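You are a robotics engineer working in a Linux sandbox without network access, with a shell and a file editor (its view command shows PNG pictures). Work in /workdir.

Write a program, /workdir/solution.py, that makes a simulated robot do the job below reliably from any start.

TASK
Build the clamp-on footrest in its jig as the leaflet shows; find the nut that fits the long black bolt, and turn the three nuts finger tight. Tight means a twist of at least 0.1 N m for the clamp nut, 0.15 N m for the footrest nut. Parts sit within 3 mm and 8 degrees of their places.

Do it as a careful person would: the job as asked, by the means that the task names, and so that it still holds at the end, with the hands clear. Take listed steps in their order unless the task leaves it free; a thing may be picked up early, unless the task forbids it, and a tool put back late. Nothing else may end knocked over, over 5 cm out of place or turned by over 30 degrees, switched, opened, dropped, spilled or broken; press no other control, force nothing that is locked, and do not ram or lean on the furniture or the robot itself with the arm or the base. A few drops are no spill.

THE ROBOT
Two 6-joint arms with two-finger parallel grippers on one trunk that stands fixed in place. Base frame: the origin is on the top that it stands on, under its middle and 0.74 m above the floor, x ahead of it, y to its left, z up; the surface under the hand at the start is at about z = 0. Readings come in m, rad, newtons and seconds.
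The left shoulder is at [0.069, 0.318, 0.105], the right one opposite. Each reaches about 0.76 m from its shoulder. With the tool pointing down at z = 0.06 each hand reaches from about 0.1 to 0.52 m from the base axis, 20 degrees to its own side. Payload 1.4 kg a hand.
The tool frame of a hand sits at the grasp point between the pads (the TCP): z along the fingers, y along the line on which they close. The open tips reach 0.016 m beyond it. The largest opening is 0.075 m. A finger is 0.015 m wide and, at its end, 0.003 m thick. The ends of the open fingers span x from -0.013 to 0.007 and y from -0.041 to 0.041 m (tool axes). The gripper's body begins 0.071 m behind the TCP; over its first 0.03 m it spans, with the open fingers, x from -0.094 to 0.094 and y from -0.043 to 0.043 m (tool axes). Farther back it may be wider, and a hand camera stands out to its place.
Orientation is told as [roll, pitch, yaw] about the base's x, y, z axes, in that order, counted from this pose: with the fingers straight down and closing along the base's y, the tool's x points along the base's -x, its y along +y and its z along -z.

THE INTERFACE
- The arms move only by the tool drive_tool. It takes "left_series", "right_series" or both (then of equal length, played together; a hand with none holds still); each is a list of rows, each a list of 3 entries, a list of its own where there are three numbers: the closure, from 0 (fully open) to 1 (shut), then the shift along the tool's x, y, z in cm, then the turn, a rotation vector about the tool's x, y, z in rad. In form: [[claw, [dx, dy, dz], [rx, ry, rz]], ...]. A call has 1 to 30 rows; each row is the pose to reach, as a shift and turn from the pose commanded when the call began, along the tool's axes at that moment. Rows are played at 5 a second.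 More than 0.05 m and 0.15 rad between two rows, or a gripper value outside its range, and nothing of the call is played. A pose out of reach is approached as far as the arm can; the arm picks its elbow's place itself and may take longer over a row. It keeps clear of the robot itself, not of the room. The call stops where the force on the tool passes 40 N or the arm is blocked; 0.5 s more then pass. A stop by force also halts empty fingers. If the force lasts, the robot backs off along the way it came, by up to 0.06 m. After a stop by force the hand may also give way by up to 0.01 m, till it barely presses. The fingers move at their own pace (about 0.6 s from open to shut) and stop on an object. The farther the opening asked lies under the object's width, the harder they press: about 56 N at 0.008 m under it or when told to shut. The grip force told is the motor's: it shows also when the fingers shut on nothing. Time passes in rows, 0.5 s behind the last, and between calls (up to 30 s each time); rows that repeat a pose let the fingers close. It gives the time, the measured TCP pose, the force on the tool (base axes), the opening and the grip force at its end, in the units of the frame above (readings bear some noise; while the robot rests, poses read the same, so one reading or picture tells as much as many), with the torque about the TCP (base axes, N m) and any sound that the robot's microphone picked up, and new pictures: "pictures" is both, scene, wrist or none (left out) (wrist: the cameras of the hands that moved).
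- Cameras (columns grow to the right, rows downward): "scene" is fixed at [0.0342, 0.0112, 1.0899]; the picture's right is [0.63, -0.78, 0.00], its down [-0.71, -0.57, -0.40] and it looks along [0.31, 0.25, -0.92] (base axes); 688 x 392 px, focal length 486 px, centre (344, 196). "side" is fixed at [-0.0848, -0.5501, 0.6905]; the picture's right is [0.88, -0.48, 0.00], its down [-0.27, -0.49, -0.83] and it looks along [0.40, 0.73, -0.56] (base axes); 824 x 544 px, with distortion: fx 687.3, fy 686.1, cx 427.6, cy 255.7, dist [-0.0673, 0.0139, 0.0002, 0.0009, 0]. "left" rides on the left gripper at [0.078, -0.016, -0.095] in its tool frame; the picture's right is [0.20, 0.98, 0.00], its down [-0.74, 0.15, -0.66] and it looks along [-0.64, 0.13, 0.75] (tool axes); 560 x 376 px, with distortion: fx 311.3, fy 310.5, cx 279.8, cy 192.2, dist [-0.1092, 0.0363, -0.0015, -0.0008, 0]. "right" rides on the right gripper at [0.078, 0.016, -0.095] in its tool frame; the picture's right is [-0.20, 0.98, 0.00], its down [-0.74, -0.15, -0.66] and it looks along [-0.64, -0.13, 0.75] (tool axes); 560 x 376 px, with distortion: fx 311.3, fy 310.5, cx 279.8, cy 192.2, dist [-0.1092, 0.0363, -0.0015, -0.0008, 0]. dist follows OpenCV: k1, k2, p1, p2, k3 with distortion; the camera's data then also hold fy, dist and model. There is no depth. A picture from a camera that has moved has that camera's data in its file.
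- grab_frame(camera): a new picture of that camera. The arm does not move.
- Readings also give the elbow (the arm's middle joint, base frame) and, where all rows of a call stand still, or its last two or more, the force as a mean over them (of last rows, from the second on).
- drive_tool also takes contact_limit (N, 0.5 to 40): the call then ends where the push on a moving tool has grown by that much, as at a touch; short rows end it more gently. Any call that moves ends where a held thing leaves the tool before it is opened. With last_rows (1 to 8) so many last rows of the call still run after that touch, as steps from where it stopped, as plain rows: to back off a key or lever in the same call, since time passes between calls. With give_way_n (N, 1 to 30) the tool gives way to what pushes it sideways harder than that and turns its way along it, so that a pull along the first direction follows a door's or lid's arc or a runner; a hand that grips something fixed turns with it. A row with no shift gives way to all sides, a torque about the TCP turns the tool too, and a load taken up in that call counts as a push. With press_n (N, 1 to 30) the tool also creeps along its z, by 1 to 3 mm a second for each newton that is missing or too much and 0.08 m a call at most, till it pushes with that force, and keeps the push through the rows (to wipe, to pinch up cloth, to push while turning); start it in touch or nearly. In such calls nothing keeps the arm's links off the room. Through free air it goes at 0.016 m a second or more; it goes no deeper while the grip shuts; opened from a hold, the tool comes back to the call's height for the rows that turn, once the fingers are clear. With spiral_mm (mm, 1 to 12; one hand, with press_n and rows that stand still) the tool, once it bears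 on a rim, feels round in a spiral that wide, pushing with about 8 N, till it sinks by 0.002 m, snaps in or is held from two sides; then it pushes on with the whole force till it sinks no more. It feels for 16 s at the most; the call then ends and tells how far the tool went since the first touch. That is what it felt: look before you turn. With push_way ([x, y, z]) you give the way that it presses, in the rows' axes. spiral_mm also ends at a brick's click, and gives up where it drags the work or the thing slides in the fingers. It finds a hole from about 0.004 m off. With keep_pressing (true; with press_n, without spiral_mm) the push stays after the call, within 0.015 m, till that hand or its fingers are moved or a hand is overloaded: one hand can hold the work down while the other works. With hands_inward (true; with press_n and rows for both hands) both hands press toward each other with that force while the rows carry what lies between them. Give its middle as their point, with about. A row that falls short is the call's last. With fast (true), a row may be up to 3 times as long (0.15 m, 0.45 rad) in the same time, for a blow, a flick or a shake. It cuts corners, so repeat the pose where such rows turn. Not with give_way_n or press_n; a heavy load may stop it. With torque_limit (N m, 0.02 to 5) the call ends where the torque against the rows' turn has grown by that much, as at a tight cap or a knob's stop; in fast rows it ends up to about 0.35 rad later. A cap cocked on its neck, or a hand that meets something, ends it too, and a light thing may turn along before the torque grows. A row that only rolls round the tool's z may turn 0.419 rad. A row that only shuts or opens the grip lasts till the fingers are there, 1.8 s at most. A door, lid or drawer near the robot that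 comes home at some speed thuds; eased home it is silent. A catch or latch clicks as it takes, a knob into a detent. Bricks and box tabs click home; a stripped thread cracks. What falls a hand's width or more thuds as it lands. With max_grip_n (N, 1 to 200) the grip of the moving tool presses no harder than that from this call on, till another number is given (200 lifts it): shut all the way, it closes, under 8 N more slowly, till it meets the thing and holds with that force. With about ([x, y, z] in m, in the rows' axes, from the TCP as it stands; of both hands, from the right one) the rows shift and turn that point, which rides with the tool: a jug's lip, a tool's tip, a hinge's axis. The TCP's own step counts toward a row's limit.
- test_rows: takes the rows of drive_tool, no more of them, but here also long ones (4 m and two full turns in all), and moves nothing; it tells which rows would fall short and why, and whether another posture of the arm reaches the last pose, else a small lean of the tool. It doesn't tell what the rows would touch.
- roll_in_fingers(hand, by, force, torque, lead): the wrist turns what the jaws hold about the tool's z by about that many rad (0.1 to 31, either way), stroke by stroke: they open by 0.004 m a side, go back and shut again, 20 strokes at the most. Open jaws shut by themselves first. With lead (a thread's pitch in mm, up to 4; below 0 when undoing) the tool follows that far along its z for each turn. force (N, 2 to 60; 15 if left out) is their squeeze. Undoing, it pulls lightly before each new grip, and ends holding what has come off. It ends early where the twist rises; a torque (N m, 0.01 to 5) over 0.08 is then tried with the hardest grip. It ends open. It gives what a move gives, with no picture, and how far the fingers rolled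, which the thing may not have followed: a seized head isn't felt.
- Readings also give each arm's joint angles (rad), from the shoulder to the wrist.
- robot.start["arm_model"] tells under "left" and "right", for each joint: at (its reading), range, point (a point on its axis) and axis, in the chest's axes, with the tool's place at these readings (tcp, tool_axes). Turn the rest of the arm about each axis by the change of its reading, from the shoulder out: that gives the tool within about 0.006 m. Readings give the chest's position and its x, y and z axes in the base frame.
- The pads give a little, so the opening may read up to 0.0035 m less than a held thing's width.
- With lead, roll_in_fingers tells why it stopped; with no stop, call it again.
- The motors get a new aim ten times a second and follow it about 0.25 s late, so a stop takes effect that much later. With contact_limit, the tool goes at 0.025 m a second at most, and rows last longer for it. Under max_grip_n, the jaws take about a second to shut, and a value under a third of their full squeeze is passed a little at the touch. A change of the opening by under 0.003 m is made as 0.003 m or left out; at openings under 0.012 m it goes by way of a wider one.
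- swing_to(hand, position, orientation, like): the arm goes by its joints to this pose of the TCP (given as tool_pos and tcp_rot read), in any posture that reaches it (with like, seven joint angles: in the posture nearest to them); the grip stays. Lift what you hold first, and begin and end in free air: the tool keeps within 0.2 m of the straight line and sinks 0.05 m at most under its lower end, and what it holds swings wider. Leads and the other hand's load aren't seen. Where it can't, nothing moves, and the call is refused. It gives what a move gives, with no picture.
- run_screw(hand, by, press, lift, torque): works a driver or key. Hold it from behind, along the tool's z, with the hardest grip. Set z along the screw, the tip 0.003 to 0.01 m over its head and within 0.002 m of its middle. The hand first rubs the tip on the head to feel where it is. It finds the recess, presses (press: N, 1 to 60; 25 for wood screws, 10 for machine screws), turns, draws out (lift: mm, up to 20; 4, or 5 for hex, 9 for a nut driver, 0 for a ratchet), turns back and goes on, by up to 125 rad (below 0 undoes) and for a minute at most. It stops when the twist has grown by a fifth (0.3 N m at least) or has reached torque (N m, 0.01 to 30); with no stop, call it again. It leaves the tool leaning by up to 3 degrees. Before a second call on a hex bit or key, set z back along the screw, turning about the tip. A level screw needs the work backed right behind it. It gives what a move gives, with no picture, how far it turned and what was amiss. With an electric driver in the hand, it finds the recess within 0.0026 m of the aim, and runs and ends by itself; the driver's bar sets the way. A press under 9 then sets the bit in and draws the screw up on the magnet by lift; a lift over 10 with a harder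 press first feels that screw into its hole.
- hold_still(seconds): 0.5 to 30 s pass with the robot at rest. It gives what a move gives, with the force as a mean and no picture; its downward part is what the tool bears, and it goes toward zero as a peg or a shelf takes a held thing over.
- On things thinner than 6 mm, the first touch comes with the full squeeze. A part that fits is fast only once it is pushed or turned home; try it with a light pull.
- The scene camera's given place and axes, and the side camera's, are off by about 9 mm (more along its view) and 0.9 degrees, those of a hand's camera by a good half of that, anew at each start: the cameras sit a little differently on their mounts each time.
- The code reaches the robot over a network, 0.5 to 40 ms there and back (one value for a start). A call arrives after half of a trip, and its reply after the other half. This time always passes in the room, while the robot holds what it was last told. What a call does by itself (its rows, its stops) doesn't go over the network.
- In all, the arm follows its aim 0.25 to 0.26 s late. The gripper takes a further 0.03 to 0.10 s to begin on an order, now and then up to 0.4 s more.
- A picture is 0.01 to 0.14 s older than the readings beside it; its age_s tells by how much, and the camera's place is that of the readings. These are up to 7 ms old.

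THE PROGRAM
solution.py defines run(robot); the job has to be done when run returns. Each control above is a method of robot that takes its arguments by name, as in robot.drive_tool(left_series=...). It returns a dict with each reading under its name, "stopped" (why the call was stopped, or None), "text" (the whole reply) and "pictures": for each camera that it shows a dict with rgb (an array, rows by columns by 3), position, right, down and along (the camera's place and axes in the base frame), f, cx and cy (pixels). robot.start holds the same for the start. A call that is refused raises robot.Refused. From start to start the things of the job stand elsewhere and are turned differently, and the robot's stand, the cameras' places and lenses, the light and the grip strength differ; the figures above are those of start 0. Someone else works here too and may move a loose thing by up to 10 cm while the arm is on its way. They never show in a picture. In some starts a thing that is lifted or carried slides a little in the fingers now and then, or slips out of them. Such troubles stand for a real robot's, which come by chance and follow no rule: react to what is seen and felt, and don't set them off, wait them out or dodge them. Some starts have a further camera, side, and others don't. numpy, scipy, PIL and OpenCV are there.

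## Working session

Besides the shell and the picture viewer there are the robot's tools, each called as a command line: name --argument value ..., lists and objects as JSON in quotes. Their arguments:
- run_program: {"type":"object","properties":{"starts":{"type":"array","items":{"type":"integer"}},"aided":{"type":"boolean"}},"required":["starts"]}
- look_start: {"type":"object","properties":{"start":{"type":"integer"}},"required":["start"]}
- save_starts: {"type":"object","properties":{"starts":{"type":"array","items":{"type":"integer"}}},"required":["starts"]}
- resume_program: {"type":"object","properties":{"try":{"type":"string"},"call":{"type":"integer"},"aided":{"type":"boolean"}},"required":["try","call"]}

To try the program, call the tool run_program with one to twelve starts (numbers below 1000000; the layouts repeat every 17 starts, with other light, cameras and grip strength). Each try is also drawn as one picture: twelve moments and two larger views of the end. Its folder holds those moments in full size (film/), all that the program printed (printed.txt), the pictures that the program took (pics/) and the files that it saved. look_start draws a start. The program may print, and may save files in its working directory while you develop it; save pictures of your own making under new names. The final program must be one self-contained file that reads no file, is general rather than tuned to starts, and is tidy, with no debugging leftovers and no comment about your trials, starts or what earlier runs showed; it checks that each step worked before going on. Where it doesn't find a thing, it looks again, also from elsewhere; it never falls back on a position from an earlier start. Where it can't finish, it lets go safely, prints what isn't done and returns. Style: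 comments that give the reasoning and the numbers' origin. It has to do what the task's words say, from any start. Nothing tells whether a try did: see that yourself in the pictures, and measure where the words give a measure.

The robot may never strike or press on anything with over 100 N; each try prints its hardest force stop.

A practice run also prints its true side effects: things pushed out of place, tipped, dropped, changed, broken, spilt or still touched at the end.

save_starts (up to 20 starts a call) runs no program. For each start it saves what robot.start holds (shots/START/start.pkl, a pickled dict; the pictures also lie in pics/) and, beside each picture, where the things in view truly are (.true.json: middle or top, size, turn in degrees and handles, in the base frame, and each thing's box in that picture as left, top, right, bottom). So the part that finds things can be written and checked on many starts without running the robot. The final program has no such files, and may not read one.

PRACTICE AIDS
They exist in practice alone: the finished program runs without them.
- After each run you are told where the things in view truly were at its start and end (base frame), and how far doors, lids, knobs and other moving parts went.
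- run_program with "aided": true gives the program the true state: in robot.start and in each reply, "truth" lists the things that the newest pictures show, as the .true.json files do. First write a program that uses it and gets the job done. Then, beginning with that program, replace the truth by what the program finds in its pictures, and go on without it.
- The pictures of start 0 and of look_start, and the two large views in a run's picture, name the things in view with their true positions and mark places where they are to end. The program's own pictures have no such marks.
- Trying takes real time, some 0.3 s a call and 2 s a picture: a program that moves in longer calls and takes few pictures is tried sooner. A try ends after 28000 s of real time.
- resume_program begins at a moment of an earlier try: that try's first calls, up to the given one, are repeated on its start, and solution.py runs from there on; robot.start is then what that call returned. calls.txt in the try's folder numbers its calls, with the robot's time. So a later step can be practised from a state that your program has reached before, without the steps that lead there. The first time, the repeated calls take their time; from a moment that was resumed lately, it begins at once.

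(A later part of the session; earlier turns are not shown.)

```bash
cd /workdir; cat src/j_work.py src/i_grip.py
```

```text
# ---------------------------------------------------------------------------------- handling parts

# Things of much the same size and colour are told apart by comparing how well each would fit.
RIVALS = {kind: group for group in (("washer", *SILVER_NUTS), ("clamp nut", "puck")) for kind in group}
LEAST_SCORE = 0.33                      # parts score 0.4 to 0.9 from near, and clutter up to 0.3
LIFT = np.array([0, 5, 20, 35]) * MM    # the way up from the table that has to be free
PARKED = np.array([-0.8, -0.3, 1.75, 1.2, PI / 2, 0])       # folded up, and turned to its own side


class Workshop:
    """The two hands, what they know of the table, and how they find, take and put down parts."""

    def __init__(self, robot):
        self.robot = robot
        self.hands = [Hand(robot, side) for side in ("left", "right")]
        self.hand, self.helper = self.hands     # one builds; the other watches, and hands over what is out of reach
        self.hand.other, self.helper.other = self.helper, self.hand
        self.bench = Bench(self.hands)
        self.jig = None
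        self.seated = []        # the parts in the jig
        self.spurned = []       # poses of the tool at which a grasp has failed
        self.missing = []       # things that are gone, where they last were
        self.ghosts = []        # things that were thought to be there, but did not show from near
        self.home = None        # the pose from which the held part was taken, if it stood level there
        self.bare = None        # points of the table with nothing near

    def park(self, hand):
        self.bench.travel(hand, PARKED, opening=OPEN)

    def set_up(self):
        """Find the jig, calibrate both hands on it, and look over the table."""
        bench, hand, helper = self.bench, self.hand, self.helper
        self.park(helper)
        guess = jig_guesses([View(self.robot.grab_frame(camera="scene")["pictures"]["scene"])])[0]
        views = jig_views(bench, hand, guess, 14)
        T, _ = calibrate(hand, views, guess, False)
        self.jig = Thing("jig", T, JIG)
        bench.things = [self.jig]
        hand.table = table_tone(views, T)
        views += survey(bench, hand, hand.arm.base, 0.15, views)
        bench.things += [thing for thing in find(Chart(bench, views, hand.arm.base, 0.17), ["bolt"], self.known())
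                         if thing.score > 0.5]
        note("near bolt", [(mm(t.centre), t.score) for t in bench.things[1:]])
        bench.lean = np.inf
        views += survey(bench, hand, T[:3, 3], 0.42, views)
        chart = Chart(bench, views, T[:3, 3], 0.45)
        leaflets = [thing for thing in chart.peaks("leaflet", np.eye(4), np.arange(-0.24, 0.25, 0.03), 6)
                    if thing.T[0, 3] > 0.33 and thing.score > 0.3]
        bench.leaflets, bench.things = leaflets or bench.leaflets, [self.jig]
        bench.things += find(chart, [*GRIPS, "clamp nut", "oversize nut", "undersize nut"], self.known())
        self.bare = chart.bare()
        self.park(hand)
        views = jig_views(bench, helper, T, 10)
        note("right", len(views), calibrate(helper, views, T, True)[1])
        helper.table = table_tone(views, T)
        self.park(helper)

    def known(self):
        return self.bench.fixed + self.bench.leaflets + self.bench.things

    def loose(self, kind):
        return [thing for thing in self.bench.things if thing.kind == kind and thing not in self.seated]

    def near(self, point, radius=0.1):
        return [thing for thing in self.bench.things if norm((thing.centre - point)[:2]) < radius + thing.shape.radius]

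    def close_views(self, hand, point, count):
        return views_from(self.bench, hand, self.bench.postures_to_see(hand, point, count))

    def seek(self, kind):
        """A loose thing of this kind, seen from near. If none is known, look round where it was, wider and wider."""
        hand, bench = self.hand, self.bench
        rivals = [thing for other in RIVALS.get(kind, ()) for thing in self.loose(other) if thing.rests and not thing.sure]
        for suspect in dict.fromkeys(self.loose(kind) + rivals):
            thing = self.inspect(hand, suspect)
            if thing and thing.kind == kind:
                return thing
            if not thing:
                self.missing.append(suspect)
        gone, views = next((thing for thing in self.missing[::-1] if thing.kind == kind), self.jig), []
        for centre, radius in ((gone.place[:3, 3], 0.14), (gone.place[:3, 3], 0.28), (self.jig.T[:3, 3], 0.5)):
            views += self.close_views(hand, centre, 2)
            views += survey(bench, hand, centre, radius, views)
            # What has only been seen from afar may have been mistaken, and be what is sought.
            known = [thing for thing in self.known() if thing.sure or thing.rests is None or radius < 0.2]
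            suspects = candidates(Chart(bench, views, centre, radius + 0.04), kind, known, True)
            for thing in suspects:
                thing.score -= 0.3 * sum(ghost.kind == kind and overlap(ghost, thing) for ghost in self.ghosts)
            suspects = sorted(suspects, key=lambda thing: -thing.score)[:3]
            note("seek", kind, radius, len(views), [(mm(t.centre), round(float(t.score), 2)) for t in suspects])
            for suspect in suspects:
                thing = suspect.score > 0.35 and self.inspect(hand, suspect)
                if thing and thing.kind == kind:
                    self.missing = [other for other in self.missing if other is not gone]
                    return thing
        raise Trouble(f"no {kind} is to be seen")

    def inspect(self, hand, suspect):
        """Look at a loose thing from near. Returns what is there, with its pose measured, or None."""
        bench = self.bench
        views = self.close_views(hand, suspect.centre, 3)
        if not views:
            views = survey(bench, hand, suspect.centre, 0.04, [])
        if suspect in bench.things:
            bench.things.remove(suspect)
        others = [other for other in self.near(suspect.centre) if other.rests is None or not overlap(other, suspect)]
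        trials = [refine(kind, suspect.place, suspect.rests if kind == suspect.kind else
                         laid_out(kind) + fallen(kind) * int(tilt_of(suspect.rest) > 1), views, others)
                  for kind in RIVALS.get(suspect.kind, [suspect.kind])]
        thing = max(trials, key=lambda trial: trial.score)
        note("inspect", suspect.kind, len(views), np.round([t.score for t in trials], 2), thing.kind, mm(thing.T[:3, 3]), tilt_of(thing.T).round(2))
        if thing.score < LEAST_SCORE:
            self.ghosts.append(suspect)
            return None
        (thing.T,), _ = measure(views, [thing], [freedom(thing)], pivots=[pose(thing.centre)])
        if LOOKS[thing.kind][1] == PI / 3 and abs(thing.T[2, 2]) > 0.99:      # a hexagon's turn shows only faintly
            thing.T = max(thing.T @ about("z", np.arange(-PI / 6, PI / 6, PI / 48)),
                          key=lambda T: agreement(Thing(thing.kind, T), views, others))
        thing.sure = True
        bench.things = [thing] + [other for other in bench.things if other.rests is None or not overlap(other, thing)]
        if thing.kind in BLOCKS and thing.T[2, 3] > 0.002 and not self.loose(BLOCKS[thing.kind]):
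            block = Thing(BLOCKS[thing.kind], pose(thing.centre * (1, 1, 0)) @ about("z", yaw_of(self.jig.T) + PI / 2))
            block.T, score = scan(block, views, square(thing.shape.radius + block.shape.radius, 1 * MM),
                                  others=[thing, *others])
            note(block.kind, round(score, 2), mm((inv(self.jig.T) @ block.T)[:2, 3]))
            if score > 0.25:
                bench.things.append(block)
        return thing

    @staticmethod
    def holds(thing):
        """The ways to take hold of a thing, the better first: the poses that it may be taken to have, and grips."""
        if tilt_of(thing.T) < 1:
            yield thing.T @ twins(thing.kind), grips(thing.kind)
        yield thing.T[None], rough_grips(thing)

    def take(self, hand, thing, T, grip, width):
        """Take a thing, which is at the pose T (its own or a twin of that), and lift it."""
        bench, opening = self.bench, width + 2 * GAP
        width -= 2 * abs(apply(inv(grip), thing.shape.centre[None])[0, 1])
        top = apply(T, thing.shape.corners)[:, 2].max() - (T @ grip)[2, 3] + TIP
        over = hand.solve(up(np.linspace(top + 0.018, 0.02, 8)) @ T @ grip)
        good = (hand.arm.room(over) > 0.03) & (bench.clearance(hand, over, opening) > 0.003)
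        hand.grip(opening)
        bench.travel(hand, over[good.argmax() if good.any() else -1])
        # From here the camera shows how the fingers stand to it, whatever the arm's errors are.
        view, part = hand.look_close(), Thing(thing.kind, T)
        others = [other for other in self.near(thing.centre) if other is not thing]
        part.T, score = scan(part, [view], square(5 * MM, 0.5 * MM), others=others)
        note(" over", round(score, 2), mm((part.T - T)[:3, 3]))
        self.robot.note("over", view=view.T, part=(part.kind, part.T), T=T, tool=hand.tool, mount=hand.mount(), width=hand.width)
        if score < 0.6 * thing.score:
            raise Trouble(f"the {thing.kind} has moved")
        part.T = locate(part, [view], [1 * MM, 1 * MM, 0, 0, 0, 0.03], (2, 2), others)
        grasp = part.T @ grip
        try:
            hand.glide(up(0.008) @ grasp)
            hand.settle(up(0.008) @ grasp, 1 * MM, tries=2)
            hand.glide(grasp, 2 * MM)
            if thing.kind == "washer":      # it is thinner than the arm's error, so the fingers feel for the table
                hand.glide(up(-3 * MM) @ grasp, 1.5 * MM, free=False)
            else:
                hand.settle(grasp, 0.8 * MM, tries=3, free=False)
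            note(" at", mm((hand.tool - grasp)[:3, 3]))
            if hand.tool[2, 3] > grasp[2, 3] + 5 * MM:
                raise Trouble(f"something is in the fingers' way at the {thing.kind}")
            self.shut(hand, thing.kind, width)
            if not 0.6 * width - 1 * MM < hand.width < width + 2.5 * MM:
                raise Trouble(f"the fingers missed the {thing.kind} {hand.width}")
        except Trouble:
            self.spurned.append(grasp)
            self.let_go(hand, opening)
            raise
        bench.things.remove(thing)
        hand.held, hand.held_width = Thing(thing.kind, inv(hand.tool) @ part.T), hand.width
        self.home = part.T if tilt_of(part.T) < 0.01 else None
        hand.held.T[1, 3] -= hand.held.centre[1]         # closing has drawn it to the middle
        if thing.kind == "rubber":      # its grooves, 9 mm apart, show from so near
            hand.held.shape = rubber_shape(hand.width / MM, range(9, 64, 9))
        hand.rise(LIFT[-1])
        self.look_at_held(hand)

    @staticmethod
    def shut(hand, kind, width):
        """Shut the fingers on a part. Where they meet a nut's flange, they try again a little higher."""
        hand.grip(0, SQUEEZE.get(kind, 200))
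        for _ in range(2):
            if "nut" in kind and width + 2 * MM < hand.width < width + 8 * MM:
                note("  flange", hand.width)
                hand.grip(width + 2 * GAP)
                hand.glide(up(2 * MM) @ hand.tool, free=False)
                hand.grip(0)

    @staticmethod
    def still_held(hand):
        if hand.width < hand.held_width - 3 * MM:
            raise Trouble(f"the {hand.held.kind} has slipped out")

    def look_at_held(self, hand):
        """See whether the held part has slid down. More than that cannot be told from one picture."""
        self.still_held(hand)
        part, views = Thing(hand.held.kind, hand.tool @ hand.held.T, hand.held.shape), [hand.look_close()]
        near = scan(part, views, square(1 * MM, 0.5 * MM, np.arange(-4, 4.1, 0.5) * MM))
        far = scan(part, views, still_gripped(part, hand.tool, hand.width, square(1 * MM, 0.5 * MM, np.arange(-30, 0, 0.5) * MM)))
        note(" held %.2f %.2f" % (near[1], far[1]), mm((near[0] - part.T)[2, 3]), mm((far[0] - part.T)[2, 3]))
        if far[1] > near[1] + 0.05:
            hand.held.T = inv(hand.tool) @ far[0]

    def let_go(self, hand, opening, height=0.035):
        hand.grip(opening)
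        hand.held = None
        hand.rise(height)

    def put_downs(self, hand, kind, seat):
        """Stacks of poses in which a part may be put on the bare table, with how it then rests; the handiest first.

        Best is a turn to the building arm like that in its seat, so that one grip serves for both. Where
        the fingertips reach below the part, it has to be let go a little over the table.
        """
        spots, chosen = np.c_[self.bare, np.full(len(self.bare), 0.005)], []
        room = SHAPES[kind].radius + 0.025
        for thing in self.known():
            spots = spots[thing.shape.distance(apply(inv(thing.T), spots), room + 0.01) > room]
        cost = sum((norm(spots[:, :2] - other.arm.base, axis=1) - 0.28) ** 2 for other in (hand, self.hand))
        cost += 0.1 * norm(spots - self.jig.T[:3, 3], axis=1) ** 2
        for _ in range(min(len(spots), 8)):
            chosen.append(spots[cost.argmin()] * (1, 1, 0))
            cost[norm(spots - chosen[-1], axis=1) < 0.05] += 1
        rests = [resting(kind)] + fallen(kind)[:1] * ("nut" in kind)        # an upturned nut is righted in two steps
        for rest, drop, spread, spot in itertools.product(rests, (0, 4, 8, 14), (0.45, PI), chosen):
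            round_arm = [np.arctan2(*(point[:2] - self.hand.arm.base)[::-1]) for point in (spot, seat[:3, 3])]
            yaws = np.arange(0, 2 * PI, PI / 12)
            yaws = yaws[abs(wrap(yaws, LOOKS[kind][1] or PI / 12)) <= spread] + yaw_of(seat) + round_arm[0] - round_arm[1]
            yield pose(spot + (0, 0, drop * MM)) @ about("z", yaws) @ rest, rest

    def put_aside(self, hand, seat):
        """Put the held part down: back where it was, or else wherever that can be done."""
        kind = hand.held.kind
        home = [] if self.home is None else [(self.home[None], resting(kind))]
        for poses, rest in itertools.chain(home, self.put_downs(hand, kind, seat)):
            plan = plan_grip(self.bench, hand, (inv(hand.held.T)[None], [hand.width], np.zeros(1)),
                             [raised(poses, LIFT + 2 * MM)])
            if plan:
                break
        else:
            raise Trouble(f"there is no place to put the {kind} down")
        T = poses[plan[3][0]]
        note("put down", kind, mm(T[:3, 3]), tilt_of(T).round(2))
        self.bench.travel(hand, hand.solve(up(0.025) @ T @ inv(hand.held.T)))
        self.look_at_held(hand)
        hand.glide(up(0.006) @ T @ inv(hand.held.T), free=False)
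        hand.glide(up(-0.001) @ T @ inv(hand.held.T), 2 * MM, free=False)
        thing = Thing(kind, pose((hand.tool @ hand.held.T - T)[:3, 3] * (1, 1, 0)) @ T)
        thing.rest, thing.rests = rest, laid_out(kind) + fallen(kind) * ("nut" in kind)
        self.let_go(hand, hand.width + 2 * GAP, apply(T, thing.shape.corners)[:, 2].max() - hand.tool[2, 3] + 0.035)
        self.bench.things.insert(0, thing)

    def bring(self, hand, thing, seat):
        """Put a thing that cannot be taken straight to its seat where it can. Returns whether this hand could."""
        for here, choices in self.holds(thing):
            start = raised(here, LIFT)
            if plan_grip(self.bench, hand, choices, [start], self.spurned):
                for poses, _ in self.put_downs(hand, thing.kind, seat):
                    plan = plan_grip(self.bench, hand, choices, [start, raised(poses, LIFT)], self.spurned)
                    if plan:
                        _, grip, width, (i, _) = plan
                        note("bring", hand.side, thing.kind, "%.2f" % plan[0], "lean %.2f" % tilt_of(here[i] @ grip @ DOWN))
                        self.take(hand, thing, here[i], grip, width)
                        self.home = None
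                        self.put_aside(hand, seat)
                        return True
        return False

    def fetch(self, kind, ways):
        """Take a part so that it can go along one of these ways, which is returned; regrip it first if need be."""
        hand, helper = self.hand, self.helper
        for regrips in range(4):
            thing, plan = self.seek(kind), None
            here, choices = next(self.holds(thing))
            if tilt_of(thing.T) < 1 or kind == "U-bolt":    # what has fallen over is stood up first, if it can stand
                plan = plan_grip(self.bench, hand, choices, [raised(here, LIFT), ways], self.spurned)
            good = plan and (plan[0] < 2.5 or regrips or kind == "U-bolt")
            if not good and self.bring(hand, thing, ways[0, 0]):
                continue
            if plan:
                cost, grip, width, (i, k) = plan
                note(kind, "plan %.2f pitch %.1f" % (cost, -np.arctan2(-grip[2, 0], -grip[2, 2])), mm(grip[:3, 3]))
                self.take(hand, thing, here[i], grip, width)
                return ways[k]
            self.park(hand)
            thing = self.inspect(helper, thing)
            if not thing or not self.bring(helper, thing, ways[0, 0]):
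                break
            self.park(helper)
        raise Trouble(f"the {kind} is out of reach")


# ---------------------------------------------------------------------------------- grips

# For each kind: the grips' places along its x, turns about its z (at 0 the fingers close along its y)
# and widths; the heights of the fingertips over its origin; and how much of the pads lies on it.
GRIPS = {
    "bolt": ([(0, yaw, 12) for yaw in (0, 15, 30, 45)], (45, 60, 75, 88), 12),
    "U-bolt": ([(0, 90, 46)], (36, 44), 12),
    "tube": ([(x, 0, 28) for x in (-28, -22, 22, 28)], (-6,), 11),
    "saddle": ([(-19, 0, 22.2), (19, 0, 22.2), (0, 0, 22.2), (0, 90, 58.2)], (3, 6), 10),
    "bracket": ([(x, yaw, 30) for x in range(-44, 29, 9) for yaw in (0, 180)], (-3, 0.5), 6),
    "rubber": ([(0, 0, 34)], (20, 32, 45, 56), 12),
    "washer": ([(0, 0, 32)], (0.3,), 3),
    "clamp nut": ([(0, 0, 12.9)], (5.5,), 6),
    "footrest nut": ([(0, 0, 19)], (6,), 8),
}
PAD = np.array([(x, 0, z) for z in np.arange(-10, 14.51, 0.25) for x in np.arange(-30, 6.31, 0.35)]) * MM
PAD = PAD[FINGER.distance(PAD, 0.01) < 1e-6]
SQUEEZE = {"rubber": 14}        # in newtons, where it is not to be the hardest
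GAP = 5 * MM            # between each open finger and the part


def leaning_grips(places, band):
    """The tool's poses, the widths and the costs of grips at some places, each with its width and cost.

    A place is a pose between the fingertips, and the pads hold on for a band above it. A grip may
    lean about the line on which the fingers close: the wrist cannot hold the tool upright high
    over the table, and the gripper has to keep clear of the long bolt.
    """
    found = []
    for pitch in np.arange(-1.2, 1.21, 0.1):
        leaning = about("y", pitch) @ DOWN
        pad = apply(leaning, PAD)
        lowest = pad[:, 2].min()
        middle = pad[pad[:, 2] < lowest + band, 0].mean()
        found += [(place @ pose((-middle, 0, -lowest)) @ leaning, width, cost + (pitch + 0.1) ** 2)
                  for place, width, cost in places]
    return [np.array(column) for column in zip(*found)]


@functools.cache
def grips(kind):
    """All grips on a kind, in its own frame. Far from its middle, a part's weight twists it in the fingers."""
    places, heights, band = GRIPS[kind]
    return leaning_grips([(pose((x * MM, 0, height * MM)) @ about("z", np.radians(yaw)), width * MM,
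                           (x / 80) ** 2 + 0.3 * (0 < height < 1))
                          for (x, yaw, width), height in itertools.product(places, heights)], band * MM)


def rough_grips(thing):
    """Grips that only serve to put a part elsewhere, however it lies; in its own frame.

    The fingers close level and low. They may start from beside the part, and draw it away from what is near.
    """
    back, places = inv(thing.T) @ thing.place, []
    points = apply(inv(back), thing.shape.points)
    is_round = LOOKS[thing.kind][1] < 2 and abs(thing.T[2, 2]) > 0.99
    for x in [0] if is_round else np.linspace(-0.3, 0.3, 5) * np.ptp(points[:, 0]):
        y, z = points[abs(points[:, 0] - x) < 6 * MM, 1:].T
        middle = (y.min() + y.max()) / 2
        height = z[abs(y - middle) > np.ptp(y) / 2 - 0.3 * MM].min()
        T = back @ pose((x, middle, max(height - 6 * MM, 0.7 * MM)))
        places += [(T @ about("z", yaw), np.ptp(y), (x / 0.08) ** 2) for yaw in np.arange(0, 6.2, PI / 12 if is_round else PI)]
    T, widths, costs = leaning_grips(places, 8 * MM)
    body = thing.shape.distance(apply(T, BODY_BALLS[:, :3]).reshape(-1, 3), 0.04).reshape(len(T), -1)
    keep = (body - BODY_BALLS[:, 3]).min(1) > 2 * MM
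    aside = np.outer((0, -0.5, 0.5, -1, 1), (OPEN - widths[keep]) / 2 - GAP)
    return ((T[keep] @ pose(np.multiply.outer(aside, (0, 1, 0)))).reshape(-1, 4, 4),
            (widths[keep] + 2 * abs(aside)).ravel(), (costs[keep] + 25 * abs(aside)).ravel())


def twins(kind):
    """The turns about its z that leave a part as it is."""
    return about("z", np.arange(0, 2 * PI - 0.01, LOOKS[kind][1] or PI / 12))


def raised(poses, heights):
    """For each pose, the way straight up from it."""
    return up(heights) @ poses[:, None]


def plan_grip(bench, hand, choices, ends, spurned=()):
    """The best of these grips for a part that has to go along one of the ways given for each end of its trip.

    Each end is a stack of ways, and each way a stack of the part's poses, from where it rests.
    spurned lists poses of the tool that have failed. Returns the cost, the grip's pose and width,
    and which way to take at each end; or None.
    """
    T, widths, costs = choices
    paths, rough = [], []
    for ways in ends:
        tools = ways[:, None] @ T[:, None]
        paths.append(hand.solve(tools))
        room = hand.arm.room(paths[-1]).min(2)
        rough.append(np.where(room > 0.03, 2 * ramp(room, 0.25, 0) ** 2, np.inf))
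        rough[-1][room > 0.03] += ramp(hand.own_gap(paths[-1][room > 0.03]).min(1), 0.018, 0) ** 2
        for failed in spurned:
            off = inv(failed) @ tools[:, :, 0]
            rough[-1] += 2 * np.exp(-(norm(off[..., :3, 3], axis=-1) / 0.012) ** 2 - (3 - np.trace(off[..., :3, :3], 0, -2, -1)) / 0.15)
    bounds = costs + sum(cost.min(0) for cost in rough)
    best = None
    for j in np.argsort(bounds):
        if bounds[j] >= (best[0] - 0.05 if best else np.inf):
            break
        total, chosen = costs[j], []
        for q, cost in zip(paths, rough):
            ways = np.flatnonzero(np.isfinite(cost[:, j]))
            gap = bench.clearance(hand, q[ways, j].reshape(-1, 6), widths[j] + 2 * GAP).reshape(len(ways), -1)
            # Where the part rests, the fingertips are meant to be close to what it rests on.
            least = gap[:, 1:].min(1)
            cost = np.where((gap[:, 0] > 0) & (least > 1.5 * MM), cost[ways, j] + 3 * ramp(least, 4.5 * MM, 0) ** 2, np.inf)
            limit = best[0] if best else np.inf
            k = next((k for k in np.argsort(cost) if total + cost[k] < limit and hand.allowed(q[ways[k], j])), None)
            if k is None:
                break
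            total += cost[k]
            chosen.append(ways[k])
        else:
            best = total, T[j], widths[j], chosen
    return best


def still_gripped(part, tool, width, shifts):
    """Those of the shifts that leave some of a held part between the pads."""
    pad = apply(tool, PAD[::37] + (0, width / 2, 0))
    distance = part.shape.distance(apply(inv(part.T), (pad - shifts[:, None]).reshape(-1, 3)), 0.01)
    return shifts[(distance.reshape(len(shifts), -1).min(1) < 2.5 * MM) | (norm(shifts, axis=1) < 2 * MM)]


def between_pads(part, views, tool, width, others, touching):
    """The pose of a held part, which may have slid and swung between the pads; only upward if it touches something."""
    pads = tool @ up(0.008)

    def refined(T):
        trial = Thing(part.kind, T, part.shape)
        trial.T = locate(trial, views, [2 * MM, 0.3 * MM, 2 * MM, 0.01, 0.04, 0.015], (5, 4, 3, 2, 2), others, pads)
        return trial.T, scan(trial, views, np.zeros((1, 3)))[1]     # hiding behind the others is no gain

    def merit(trial):
        """Scores vary by 0.05 or so. Only a clearly better fit proves a slide, and small slides are the likelier."""
        slide = norm(apply(trial[0], part.shape.points) - apply(part.T, part.shape.points), axis=1).mean()
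        return trial[1] - 0.08 * ramp(slide, 3 * MM, 7 * MM) - 3 * slide

    shifts = grid(np.arange(-30, 30.1, 1.2), [0], np.arange(-18, 30.1, 1.2)) @ tool[:3, :3].T * MM
    shifts = still_gripped(part, tool, width, shifts[shifts[:, 2] > (-2 * MM if touching else -1)])
    swings = inv(part.T) @ pads @ about("y", np.arange(-0.45, 0.46, 0.03)) @ inv(pads) @ part.T
    rough = [scan(part, views, shifts, [swing], slack=1.2 * MM) for swing in swings]
    return max([refined(T) for T in [part.T] + [T for T, _ in sorted(rough, key=merit)[-5:]]], key=merit)[0]
```

```bash
cd /workdir; cat src/e_hand.py src/f_plan.py
```

```text
# ---------------------------------------------------------------------------------- the hand

OPEN = 0.075
RAIL_ROW = 338          # below this row of a hand's picture the gripper's rail may show
# Where the hand cameras are meant to sit in the tool frame (the mean of what the robot tells).
MOUNTS = {"left": pose((0.078, -0.0162, -0.095), (-0.5998, -0.4876, 1.303)),
          "right": pose((0.078, 0.0161, -0.095), (-0.5149, -0.6322, 1.6898))}
# What the calibration finds, with its spread beforehand: the offset of each joint's reading, a shift
# and a tilt of the whole arm, and the camera's shift and turn on its mount.
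OFFSET, SHIFT, TILT, MOUNT = slice(0, 6), slice(6, 9), slice(9, 11), slice(11, 17)
CALIBRATION_DOUBT = np.r_[0.012, 0.006, 0.005, [0.08] * 3, [0.001] * 3, [0.005] * 2, [0.0035] * 3, [0.005] * 3]
# The fingertips are only millimetres from where they are read although they are turned by degrees, so
# shift and tilt are counted at the TCP in this posture, in the middle of the arm's range.
MIDDLE = np.array([0, 0.44, 1.3, 1.41, PI / 2, 0])


def bend(q, play):
    """What the readings miss of each joint's angle: its sag under the levers beyond it, and its play.

    The factors belong to this make of arm; they were fitted to some hundred pictures of known things.
    """
    upper, fore, pitch = np.moveaxis(np.cumsum(q[..., 1:4], -1), -1, 0)
    hand, none = np.sin(pitch) * np.sin(q[..., 4]), 0 * pitch
    sag = [none, 6.5 * np.sin(upper) + 4.1 * np.sin(fore) + 1.6 * hand, 4.1 * np.sin(fore) + 1.6 * hand, 8.8 * hand,
           -5.2 * np.cos(pitch) * np.cos(q[..., 4]), none]
    return (np.stack(sag, -1) - play * np.array([2.8, 0.1, 0.4, 0.7, 1.1, 0.7])) / 1000


def hand_balls():
    """Balls (x, y, z, radius) in the tool frame that cover the +y finger, and the gripper's body.

    The farther from the fingertips, the more a small turn of the tool tells, and the larger they are.
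    """
    finger = []
    for solid in FINGER.solids:
        for t in np.linspace(0, 1, 4):
            layer = solid[:4] + t * (solid[4:] - solid[:4])
            (x0, _, z), (x1, thick, _) = layer.min(0), layer.max(0)
            xs, radius = np.linspace(x0, x1, int((x1 - x0) / (9 * MM)) + 2), 0.05 * (TIP - z)
            finger.append(grid(xs, (radius, thick), [z], [radius]).round(6))
    rail = np.vstack([grid(np.linspace(-94, 8, 10), np.linspace(-43, 43, 8), [-71], [5]),
                      grid(np.linspace(-84, -2, 4), (-33, 0, 33), [-88], [16])])
    motor = grid([-44], [0], [-110, -135], [34])
    camera = np.array([[82, 0, -100, 26], [50, 0, -120, 20], [20, 0, -125, 20]])
    return np.unique(np.vstack(finger), axis=0), np.vstack([rail, motor, camera]) * MM


FINGER_BALLS, BODY_BALLS = hand_balls()
BODY = Shape([box(-94, 8, -43, 43, -104, -71), cylinder(34, -170, -104, x=-44, n=8), box(10, 105, -35, 35, -140, -85)], step=20)
# A few large balls round the open gripper, for keeping the two arms apart.
BULK = np.array([(x, s * y, z, r) for s in (-1, 1) for x, y, z, r in (
    (-4, 26, -4, 28), (-22, 32, -42, 40), (-66, 24, -78, 42), (-8, 24, -82, 36), (-44, 0, -122, 42), (66, 8, -110, 46))]) * MM
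# The robot refuses to bring its gripper, taken as wide open, near its own base and upper arm. These
# balls (one side, and the camera) and the sizes in own_gap match what test_rows refuses within 5 mm.
GUARDED = np.array([(7, 42, 11, 0), (-5, 38, -23, 14), (-3, 53, -62, 12), (-54, 47, -58, 17), (82, 18, -114, 16)]) * MM


class Hand:
    """One arm with its gripper and camera.

    Joint angles are always the readings' ones; poses are true ones, after calibration.
    """

    def __init__(self, robot, side):
        self.robot, self.side, self.arm = robot, side, Arm(robot.start, side)
        self.other = None           # the other Hand
        self.calibration = np.zeros(17)
        self.calibrated = False
        self.table = None           # the table's tones in its camera
        self.sample = None          # one of its views, with the fingers open
        self.floor = 0.125          # it travels above this height, which clears the long bolt while that is loose
        self.error = np.eye(4)      # at the jig: what a pose has to be multiplied by, for the tool to get there
        self.held = None            # the Thing in the fingers, with its pose in the tool frame
        self.held_width = 0
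        self.opening = OPEN         # as commanded
        self.play = np.zeros(6)     # at which end of its play each joint is
        self.q = np.array(robot.start[side + "_joint angles"])[JOINTS]
        self.aim, self.aim_known = self.q, False        # the commanded joint angles
        # A joint trails its command by sag + friction * (way it last moved). Both are tracked, from
        # 0.005 to 0.015 rad of friction at first, and are added to every command.
        self.way = np.zeros(6)
        self.lag = np.c_[np.zeros(6), [0.005, 0.015, 0.015, 0.013, 0.008, 0.007]]
        self.lag_doubt = np.tile(np.diag([0.01, 0.005]) ** 2, (6, 1, 1))
        self.read(robot.start)

    def call(self, control, **arguments):
        """Use a control. Its reply is read for both arms, since the idle one creeps by millimetres."""
        reply = getattr(self.robot, control)(**arguments)
        self.read(reply)
        self.other.read(reply)
        return reply

    def read(self, reply):
        """Take the joint angles from a reply, refined by the tool's position, which is told more finely."""
        q = np.array(reply[self.side + "_joint angles"])[JOINTS]
        J = self.arm.jacobian(q)[:3]
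        miss = np.array(reply[self.side + "_tool_pos"]) - self.arm.forward(q)[:3, 3]
        q += J.T @ np.linalg.solve(J @ J.T + 0.03 * np.eye(3), miss)
        self.play = np.clip(self.play + (q - self.q) / 0.005, -1, 1)
        self.q, self.width, self.reply = q, reply[self.side + "_width"], reply

    def tool_at(self, q, play=0, calibration=None):
        c = self.calibration if calibration is None else calibration
        return self.stand(c) @ self.arm.forward(q + c[OFFSET] + bend(q, play))

    def stand(self, c):
        """The shift and tilt of the whole arm. The readings lean back by 0.013 rad against its sag."""
        read, true = self.arm.forward([MIDDLE, MIDDLE + c[OFFSET] + bend(MIDDLE, 0)])[:, :3, 3]
        return pose(read + c[SHIFT], np.r_[c[TILT] - (0, 0.013), 0]) @ pose(-true)

    def mount(self, calibration=None):
        c = (self.calibration if calibration is None else calibration)[MOUNT]
        return pose(c[:3]) @ moved(MOUNTS[self.side], np.r_[0, 0, 0, c[3:]])

    @property
    def tool(self):
        return self.tool_at(self.q, self.play)

    @property
    def column(self):
        """Points up the waist."""
        return apply(self.stand(self.calibration), np.c_[np.tile(self.arm.base, (3, 1)), (0.02, 0.06, 0.1)])

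    def solve(self, T):
        q = self.arm.inverse(inv(self.stand(self.calibration)) @ T) - self.calibration[OFFSET]
        return q - bend(q, self.play)

    def balls(self, q, opening):
        """Balls that cover the gripper, and balls that cover the arm, at a stack of joint angles."""
        finger = FINGER_BALLS + (0, opening / 2, 0, 0)
        gripper = np.vstack([finger, finger * (1, -1, 1, 1), BODY_BALLS])
        gripper[-3:, 1] = MOUNTS[self.side][1, 3] * np.array([1, 0.7, 0.3])
        links = self.stand(self.calibration) @ self.arm.links(q + self.calibration[OFFSET] + bend(q, 0))
        points = self.arm.points
        arm = [apply(links[:, i], np.linspace(points[i], points[i + 1], n)) for i, n in ((1, 8), (2, 8), (3, 3))]
        return apply(links[:, 5] @ self.arm.tool, gripper[:, :3]), gripper[:, 3], np.concatenate(arm, 1), 0.042

    def bulk(self, q):
        """The middles and radii of a few balls that cover the whole arm, at a stack of joint angles."""
        _, _, arm, thick = self.balls(q, OPEN)
        middles = np.concatenate([apply(self.tool_at(q), BULK[:, :3]), arm], 1)
        return middles, np.r_[BULK[:, 3], np.full(arm.shape[1], thick + 0.005)]

    def screens(self, tool):
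        """The gripper's shapes and their poses."""
        return [(FINGER, tool @ np.diag([1, s, 1, 1]) @ pose((0, self.width / 2, 0))) for s in (-1, 1)] + [(BODY, tool)]

    def own_gap(self, q):
        """How far a stack of postures is from those that the robot refuses as meeting its body."""
        balls = np.vstack([GUARDED[:-1], GUARDED[:-1] * (1, -1, 1, 1),
                           GUARDED[-1:] * (1, np.sign(MOUNTS[self.side][1, 3]), 1, 1)])
        links, base = self.arm.links(q), np.r_[self.arm.base, 0]
        at = apply(links[..., 5, :, :] @ self.arm.tool, balls[:, :3])
        shoulder, elbow = self.arm.points[1:3]
        off = apply(inv(links[..., 1, :, :]), at) - shoulder
        along = np.clip(off[..., 2:], 0, (elbow - shoulder)[2])
        gaps = [norm(off - along * (0, 0, 1), axis=-1) - 0.04, norm(off, axis=-1) - 0.0465,
                norm(np.maximum(abs(at - base) - (0.018, 0.084, 0.051), 0), axis=-1) - 0.0205]
        return (np.min(gaps, 0) - balls[:, 3]).min(-1)

    def allowed(self, path):
        """Whether the robot would go down and up this way, given from the bottom, with the command leading it."""
        if self.own_gap(path).min() > 0.018:
            return True
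        if not self.aim_known:
            self.find_aim()
        wide = np.r_[path[-1, 0], MIDDLE[1:5], path[-1, 5]]
        lead = self.lag[:, 1] * np.sign(path[0] - path[1])
        path = np.vstack([np.linspace(self.aim, wide, 8)[1:], np.linspace(wide, path[-1], 8)[1:],
                          path[::-1] + self.lag[:, 0] + lead, path + self.lag[:, 0] - lead])
        steps = inv(self.arm.forward(self.aim)) @ self.arm.forward(self.arm.within(path, 0.01))
        return "short" not in self.robot.test_rows(**self.rows(steps, self.opening))["text"]

    def look(self):
        view = View(self.robot.grab_frame(camera=self.side)["pictures"][self.side])
        view.hand, view.q, view.play, view.width = self, self.q, self.play, self.width
        return self.place_camera(view)

    def place_camera(self, view):
        """Give a view of this hand its camera's pose, and blind it to the gripper."""
        view.T = self.tool_at(view.q, view.play) @ self.mount()
        blind = np.zeros_like(view.blind)
        blind[RAIL_ROW:] = True
        for s in (-1, 1):
            blind |= view.silhouette(FINGER, inv(self.mount()) @ np.diag([1, s, 1, 1]) @ pose((0, view.width / 2, 0)))
        # Till the camera's place on its mount is known, the fingers may be 6 mm from where they are thought.
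        view.blind = ndimage.binary_dilation(blind, iterations=3 if self.calibrated else 16)
        return view

    def look_close(self):
        """A view in which the fingers hide only what lies behind them."""
        view = self.look()
        view.blind = np.arange(len(view.blind))[:, None] + 0 * view.blind > RAIL_ROW
        view.screens = self.screens(inv(self.mount()))[:2]
        view.load = self.held and self.held.shape
        return view

    def find_aim(self):
        """Make the command known, which it is not at the start or after a stop: swing to where the tool is.

        Close to its own body the robot refuses that; then the command is guessed, till the next move.
        """
        q = self.arm.within(self.q, 0.02)
        T = self.arm.forward(q)
        try:
            self.call("swing_to", hand=self.side, position=T[:3, 3].tolist(), like=np.insert(q, 2, 0).tolist(),
                      orientation=Rotation.from_matrix((T @ DOWN)[:3, :3]).as_euler("xyz").tolist())
            self.aim, self.way, self.aim_known = q, np.zeros(6), True
        except self.robot.Refused:
            self.aim = self.q + self.lag[:, 0] + self.lag[:, 1] * self.way

    def rows(self, steps, opening):
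        return {self.side + "_series": [[float(1 - opening / OPEN), (100 * T[:3, 3]).tolist(), turn_of(T).tolist()]
                                        for T in steps]}

    def play_rows(self, steps, opening, **options):
        """One call; raises Stopped if the robot ends it early or falls short."""
        reply = self.call("drive_tool", **self.rows(steps, opening), **options)
        self.opening = opening
        if reply["stopped"] or any("out of reach" in key for key in reply):
            self.aim_known = False
            raise Stopped(f"the {self.side} arm stopped: {reply['stopped'] or 'out of reach'}")

    def grip(self, opening, squeeze=200):
        """Move the fingers alone."""
        self.play_rows([np.eye(4)] * 2, min(opening, OPEN), max_grip_n=squeeze)

    def follow(self, path, opening=None, hold=2, free=True, **options):
        """Move through joint angles, one a row, and rest for some rows. free: nothing is touched."""
        if not self.aim_known:
            self.find_aim()
        path = np.atleast_2d(path)
        before, aims = self.q, [self.aim]
        for last, q in zip(np.vstack([before, path]), path):
            self.way = np.clip(self.way + (q - last) / 0.0015, -1, 1)
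            aim = self.arm.within(q + self.lag[:, 0] + self.lag[:, 1] * self.way, 0.005)
            step = inv(self.arm.forward(aims[-1])) @ self.arm.forward(aim)
            n = int(max(norm(step[:3, 3]) / 0.047, norm(turn_of(step)) / 0.14)) + 1   # a row's limits
            aims += list(np.linspace(aims[-1], aim, n + 1)[1:])
        aims = np.array(aims[1:] + aims[-1:] * hold)
        for first in range(0, len(aims), 30):
            chunk = aims[first:first + 30]
            self.play_rows(inv(self.arm.forward(self.aim)) @ self.arm.forward(chunk),
                           self.opening if opening is None else min(opening, OPEN), **options)
            self.aim = chunk[-1]
        if free:
            # In free air, friction shows as 6 N upward at the most.
            if self.reply[self.side + "_force"][2] > 10:
                raise Trouble(f"the {self.side} hand has come down on something")
            if self.aim_known:
                self.learn_lag(norm(self.q - before))

    def learn_lag(self, distance):
        """One Kalman step for each joint that is pushing against its friction."""
        self.lag_doubt += np.diag([0.0012 ** 2 + 0.008 ** 2 * distance, 0.0007 ** 2])
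        for j in np.flatnonzero(abs(self.way) == 1):
            h, P = np.array([1, self.way[j]]), self.lag_doubt[j]
            gain = P @ h / (h @ P @ h + 0.002 ** 2)
            self.lag[j] += gain * (self.aim[j] - self.q[j] - h @ self.lag[j])
            self.lag_doubt[j] = P - np.outer(gain, h @ P)
        self.lag = np.clip(self.lag, (-0.05, 0), (0.05, 0.04))

    def line(self, T, step=4 * MM, start=None):
        """Joint angles along the straight line to T."""
        start = self.tool if start is None else start
        off = inv(start) @ T
        x = np.r_[off[:3, 3], turn_of(off)]
        n = int(max(norm(x[:3]) / step, norm(x[3:]) / (10 * step))) + 1
        return self.solve(moved(start, np.outer(np.arange(1, n + 1) / n, x)))
< truncated lines 272-280 >
...ght):
        """Go straight up by this height, or as far as the joints allow."""
        path = self.line(up(height) @ self.tool)
        path = path[np.cumprod(self.arm.room(path) > min(0.01, self.arm.room(self.q) - 0.01)).astype(bool)]
        if len(path):
            self.follow(path, free=False)

    def settle(self, T, within=0.5 * MM, point=(0, 0, 0), tries=5, free=True):
        """Bring the tool to T, till a point that rides on it is there within so much.

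        Where it may touch something, the joints' friction cannot be learnt; then what is missing is added to the aim.
        """
        extra = np.zeros(3)
        for attempt in range(tries):
            miss = (T - self.tool)[:3] @ (*point, 1)
            if norm(miss * (1, 1, 0.7)) < within:
                return
            if attempt and not free:
                extra += np.clip(miss, -3 * MM, 3 * MM) * (0.6, 0.6, 1)
            self.glide(pose(extra) @ T, free=free)


# ---------------------------------------------------------------------------------- keeping clear

WAIST = Shape([cylinder(42, 0, 150, n=12)])
# Where a hand's camera may have a thing (right and down, in focal lengths): best over the fingers. The camera
# looks outward, so that what is close to the arm's base shows only between them or beside them.
SPOTS = ((0, -0.25), (0, 0.25), (-0.55, -0.2), (0.55, -0.2))


class Bench:
    """What stands on the table, and the ways round it."""

    def __init__(self, hands):
        self.hands = hands
        self.things = []
        # The camera's pole, as wide as its foot since the robot keeps that far off, and the arms' mounting plates.
        self.fixed = [Thing("pole", pose(), Shape([cylinder(55, 0, 900, n=12)], step=20))]
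        self.fixed += [Thing("plate", pose((*hand.arm.base, 0)), Shape([box(-37, 37, -100, 100, 0, 6)]))
                       for hand in hands]
        # Till the leaflets have been seen, a row of them is assumed as near as they can stand.
        self.leaflets = [Thing("leaflet", pose((0.39, y, 0))) for y in (-0.63, -0.21, 0.21, 0.63)]
        # The long bolt may stand so near the left arm's base that the upper arm knocks it over when it leans
        # out by 0.6 rad. So it leans less till that place has been seen.
        self.lean = 0.4

    def clearance(self, hand, q, opening=None, held=None, skip=(), floor=0.0):
        """How far the arm, gripper and held thing keep from everything else, up to 2 cm.

        q is a stack of joint angles, and floor a height, or one for each.
        """
        q = np.atleast_2d(q)
        out = np.full(len(q), -1.0)
        ok = hand.arm.room(q) > -0.01
        if not ok.any():
            return out
        gripper, radii, arm, thick = hand.balls(q[ok], hand.width if opening is None else opening)
        tool = hand.tool_at(q[ok])
        gap = np.minimum(0.5 * (hand.own_gap(q[ok]) + 0.007), 0.02)      # counted short, as it is known less well
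        if held:
            load = apply(tool @ held.T, held.shape.points[::max(1, len(held.shape.points) // 150)])
            gripper, radii = np.concatenate([gripper, load], 1), np.r_[radii, np.zeros(load.shape[1])]
            gap = np.minimum(gap, np.where(load[..., 2] < 0.16, norm(load[..., :2] - hand.arm.base, axis=2), 1).min(1) - 0.045)
        gap = np.minimum(gap, (gripper[..., 2] - radii).min(1) - np.broadcast_to(floor, len(q))[ok])
        gap = np.minimum(gap, arm[:, 3:, 2].min(1) - thick - min(np.max(floor), 0.11))
        points = np.concatenate([gripper, arm], 1)
        radii = np.r_[radii, np.full(arm.shape[1], thick)]
        gap = np.minimum(gap, self.apart(hand, q[ok]) - 0.02)
        if hand is self.hands[0]:
            gap[q[ok, 1] > max(self.lean, hand.q[1] + 0.01)] = 0
        # Only postures whose gripper or arm comes near a thing are looked at closely.
        hull = np.concatenate([apply(tool, np.array([[0, 0, -0.04]])), arm], 1)
        for thing in self.fixed + self.leaflets + self.things:
            back = inv(thing.T)
            rough = thing.shape.distance(apply(back, hull.reshape(-1, 3)), 0.16).reshape(len(hull), -1)
            near = (rough[:, 0] < 0.16) | (rough.min(1) < thick + 0.02)
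            if near.any() and thing not in skip:
                local = apply(back, points[near].reshape(-1, 3))
                big = np.tile(radii > 0.0051, near.sum())
                distance = np.empty(len(local))
                distance[big] = thing.shape.distance(local[big], 0.02 + thick)
                distance[~big] = thing.shape.distance(local[~big], 0.025)
                gap[near] = np.minimum(gap[near], (distance.reshape(near.sum(), -1) - radii).min(1))
        out[ok] = gap
        return out

    def apart(self, hand, q, other_q=None):
        """How far a stack of postures keeps from the other arm."""
        ours, radii = hand.bulk(q)
        theirs, their_radii = hand.other.bulk(np.atleast_2d(hand.other.q if other_q is None else other_q))
        return np.min([(norm(ours[:, :, None] - balls, axis=-1) - radii[:, None] - their_radii).min((1, 2))
                       for balls in theirs], 0)

    def robot_in(self, view):
        """The pixels of a hand's picture that show the arms, their plates or the pole."""
        camera = inv(view.T)
        mask = np.any([view.silhouette(thing.shape, camera @ thing.T) for thing in self.fixed], 0).astype(np.uint8)
        for hand in self.hands:
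            _, _, arm, thick = hand.balls((view.q if view.hand is hand else hand.q)[None], OPEN)
            for ball in apply(camera, np.vstack([hand.column, arm[0, :12]])):
                if ball[2] > 0.05 and abs(ball[:2]).max() < 1.4 * ball[2]:
                    cv2.circle(mask, np.round(view.pixels(ball)).astype(int), int(view.focal[0] * thick / ball[2]), 1, -1)
        return mask > 0

    def lowest(self, hand, q):
        gripper, radii, _, _ = hand.balls(q, hand.width)
        low = (gripper[..., 2] - radii).min(1)
        if hand.held:
            low = np.minimum(low, apply(hand.tool_at(q) @ hand.held.T, hand.held.shape.corners)[..., 2].min(1))
        return low

    def route(self, hand, goal):
        """Joint angles to pass on a free way to the goal.

        Low things that have no model, and parts that someone has moved, are cleared by a floor
        that rises from both ends of the way.
        """
        ends = np.array([hand.q, goal])
        places, lows = hand.tool_at(ends)[:, :3, 3], self.lowest(hand, ends)
        needs = np.minimum(self.clearance(hand, ends, held=hand.held) - 0.001, 0.012)

        def free(a, b):
            q = np.linspace(a, b, int(self.length(hand, a, b) / 0.015) + 3)
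            away = hand.tool_at(q)[:, None, :3, 3] - places
            floor = np.minimum((lows - 0.015 + 0.7 * norm(away[..., :2], axis=2)).min(1), hand.floor - 0.012)
            need = np.minimum((needs + 0.1 * norm(away, axis=2)).min(1), 0.012)
            return all((self.clearance(hand, q[k::3], held=hand.held, floor=np.maximum(floor[k::3], 0))
                        >= need[k::3]).all() for k in range(3))

        if min(needs) < -0.5:
            raise Trouble("a pose is out of reach")
        if free(*ends):
            return [goal]
        # Trees of ways grow from both ends till they meet: first straight up, then at random into the open.
        random = np.random.default_rng(0)
        trees = [[[q]] for q in ends]
        for attempt in range(500):
            i = attempt % 2
            way = trees[i][0 if attempt < 16 else random.integers(len(trees[i]))]
            if attempt < 16 or random.uniform() < 0.3:
                via = self.higher(hand, way[-1], 0.02 * (attempt // 2 % 8 + 1))
            else:
                open_air = random.uniform((-0.4, -0.4, 1.0, 0.9, 1.4, 0), (0.4, 0.4, 1.8, 1.5, 1.75, 0))
                open_air[[0, 5]] += way[-1][::5] + random.choice(3, 2) / 2 * (ends[1 - i] - way[-1])[::5]
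                via = way[-1] + random.uniform(0.3, 1) * (open_air - way[-1])
            if hand.arm.room(via) > 0.03 and free(way[-1], via):
                trees[i].append(way + [via])
                for other in sorted(trees[1 - i], key=lambda other: norm(other[-1] - via))[:3]:
                    if free(via, other[-1]):
                        path = (way + [via] + other[::-1])[::1 - 2 * i]
                        for k in range(len(path) - 2, 0, -1):
                            if free(path[k - 1], path[k + 1]):
                                del path[k]
                        return np.array(path[1:])
        raise Trouble("no free way")

    @staticmethod
    def higher(hand, q, height):
        """The posture so much higher; pitched outward and drawn in where the wrist is at its limit."""
        T, pitches = hand.tool_at(q), np.arange(0, 1.3, 0.1)
        out = np.r_[T[:2, 3] - hand.arm.base, 0]
        poses = pose(turn=np.outer(pitches, np.cross(out, (0, 0, 1)) / norm(out))) @ T
        poses[:, :3, 3] = T[:3, 3] + (0, 0, height) - np.outer(0.1 * pitches * (norm(out) > 0.42), out)
        postures = hand.solve(poses)
        return postures[(hand.arm.room(postures) > 0.03).argmax()]

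    @staticmethod
    def length(hand, a, b):
        """About how far the gripper's farthest part goes between two postures."""
        T = hand.tool_at(np.linspace(a, b, 5))
        steps = inv(T[:-1]) @ T[1:]
        return (norm(steps[:, :3, 3], axis=1) + 0.12 * norm(turn_of(steps), axis=1)).sum()

    def travel(self, hand, goal, hold=4, opening=None):
        """Go to these joint angles through free air. Each leg eases in and out, so no corner is cut."""
        path, at = [], hand.q
        for via in self.route(hand, goal):
            if norm(via - at) > 1e-6:
                n = int(max(self.length(hand, at, via) / (0.022 if hand.held else 0.03), abs(via - at).max() / 0.1)) + 2
                t = np.arange(1, n + 1) / n
                path += list(at + np.outer(t - 0.6 * np.sin(2 * PI * t) / (2 * PI), via - at))
                at = via
        hand.follow(path or [goal], hold=hold, opening=opening)

    @staticmethod
    def viewpoints(hand, point, distances, spot=SPOTS[0], lowest=0.6):
        """Postures from which the camera has a point at this spot of its picture, and the cameras' poses.

        The camera looks down by the lowest angle or more.
        """
        heading, dip, spin, distance = grid(np.arange(-PI, PI, 0.3), np.arange(lowest, 1.5, 0.17),
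                                            np.arange(-PI, PI, 0.35), distances).T
        ray = np.array((*spot, 1)) / norm((*spot, 1))
        cameras = (pose(point) @ about("z", heading) @ about("y", PI / 2 + dip) @ about("z", spin) @ up(-distance)
                   @ pose(turn=np.cross(ray, (0, 0, 1)) / np.sinc(np.arccos(ray[2]) / PI)))
        tools = cameras @ inv(hand.mount())
        q = hand.solve(tools)
        keep = np.flatnonzero((hand.arm.room(q) > 0.06) & (abs(q[:, 4] - PI / 2) < 1) & (tools[:, 2, 3] > hand.floor + TIP))
        keep = keep[hand.own_gap(q[keep]) > 0.025]
        return q[keep], cameras[keep]

    def first_clear(self, hand, q, margin=0.012):
        """The index of the first of these postures that is clear of everything, or None."""
        for first in range(0, len(q), 20):
            clear = self.clearance(hand, q[first:first + 20], held=hand.held, floor=hand.floor - margin) >= margin
            if clear.any():
                return first + int(clear.argmax())
        return None

    def postures_to_see(self, hand, point, count):
        """A few near postures from which a point shows from well different sides."""
        options = [self.viewpoints(hand, point, (0.16, 0.19, 0.22, 0.26, 0.31, 0.37), spot) for spot in SPOTS]
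        q, cameras = map(np.concatenate, zip(*options))
        rays = cameras[:, :3, 3] - point
        distance = norm(rays, axis=1)
        rays /= distance[:, None]
        cost = 10 * distance + 1.5 * (np.arange(len(q)) >= len(options[0][0])) + 0.5 * (q[:, 4] - PI / 2) ** 2
        posts = [Thing("waist", pose((*other.arm.base, 0)), WAIST) for other in self.hands]
        for thing in self.fixed + self.leaflets + self.things + posts:
            back = inv(thing.T)
            if thing.shape.distance(apply(back, point[None]), 1)[0] > 0.012:
                cost += 3 * thing.shape.hides(apply(back, point[None])[0], apply(back, cameras[:, :3, 3]), 0.01)
        chosen, at = [], hand.q
        while len(chosen) < count:
            order = np.argsort(cost + 0.3 * norm(q - at, axis=1))[:400]
            first = self.first_clear(hand, q[order])
            if first is None:
                break
            at = q[order[first]]
            chosen.append(at)
            cost += 3 * np.exp(-(norm(rays - rays[order[first]], axis=1) / 0.5) ** 2)
        return np.array(chosen)

    def posture_to_watch(self, watcher, hand, way):
        """A posture from which to see the jig and what the other hand holds, as that goes through these postures.

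        It is to tell how far the part is from the holding hand's own camera. So the best view is the
        one in which the part's edges would move the most if it slid along that camera's rays.
        """
        held, tools, jig = hand.held, hand.tool_at(way), next(thing for thing in self.things if thing.kind == "jig")
        part, theirs = tools[0] @ held.T, (tools[0] @ hand.mount())[:3, 3]
        points = apply(tools @ held.T, held.shape.points[::len(held.shape.points) // 40 + 1])
        middle, marks = points[0].mean(0), apply(jig.T, JIG.points[::10])
        options = [self.viewpoints(watcher, (middle + jig.centre) / 2, np.arange(0.2, 0.5, 0.04), spot, 0.25) for spot in SPOTS[:2]]
        q, cameras = map(np.concatenate, zip(*options))

        def shown(points):
            local = apply(inv(cameras), points.reshape(-1, 3))
            return (watcher.sample.shows(watcher.sample.pixels(local)) & (local[..., 2] > 0.1)).mean(1)

        eyes = cameras[:, :3, 3]
        merit = shown(points) ** 2 * shown(marks) / norm(eyes - middle, axis=1)
        order = np.argsort(-merit * norm(np.cross(unit(eyes - middle), theirs - middle), axis=1))[:1500]
        order = order[self.apart(watcher, q[order], way) > 0.05]
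        order = order[:900:len(order) // 500 + 1]
        for i in order:
            k = held.shape.seen(apply(inv(part), eyes[None, i])[0])[::3]
            at = apply(part, held.shape.points[k])
            moves = (unit(np.cross(at - eyes[i], held.shape.tangents[k] @ part[:3, :3].T)) * unit(at - theirs)).sum(1)
            for shape, T in hand.screens(tools[0]) + [(thing.shape, thing.T) for thing in self.fixed + self.things]:
                moves *= ~shape.hides(apply(inv(T), eyes[None, i])[0], apply(inv(T), at), 0)
            merit[i] *= norm(moves)
        order = order[np.argsort(-merit[order])]
        first = self.first_clear(watcher, q[order])
        if first is None:
            raise Trouble(f"the {watcher.side} hand cannot get a view of the jig")
        return q[order[first]]
```

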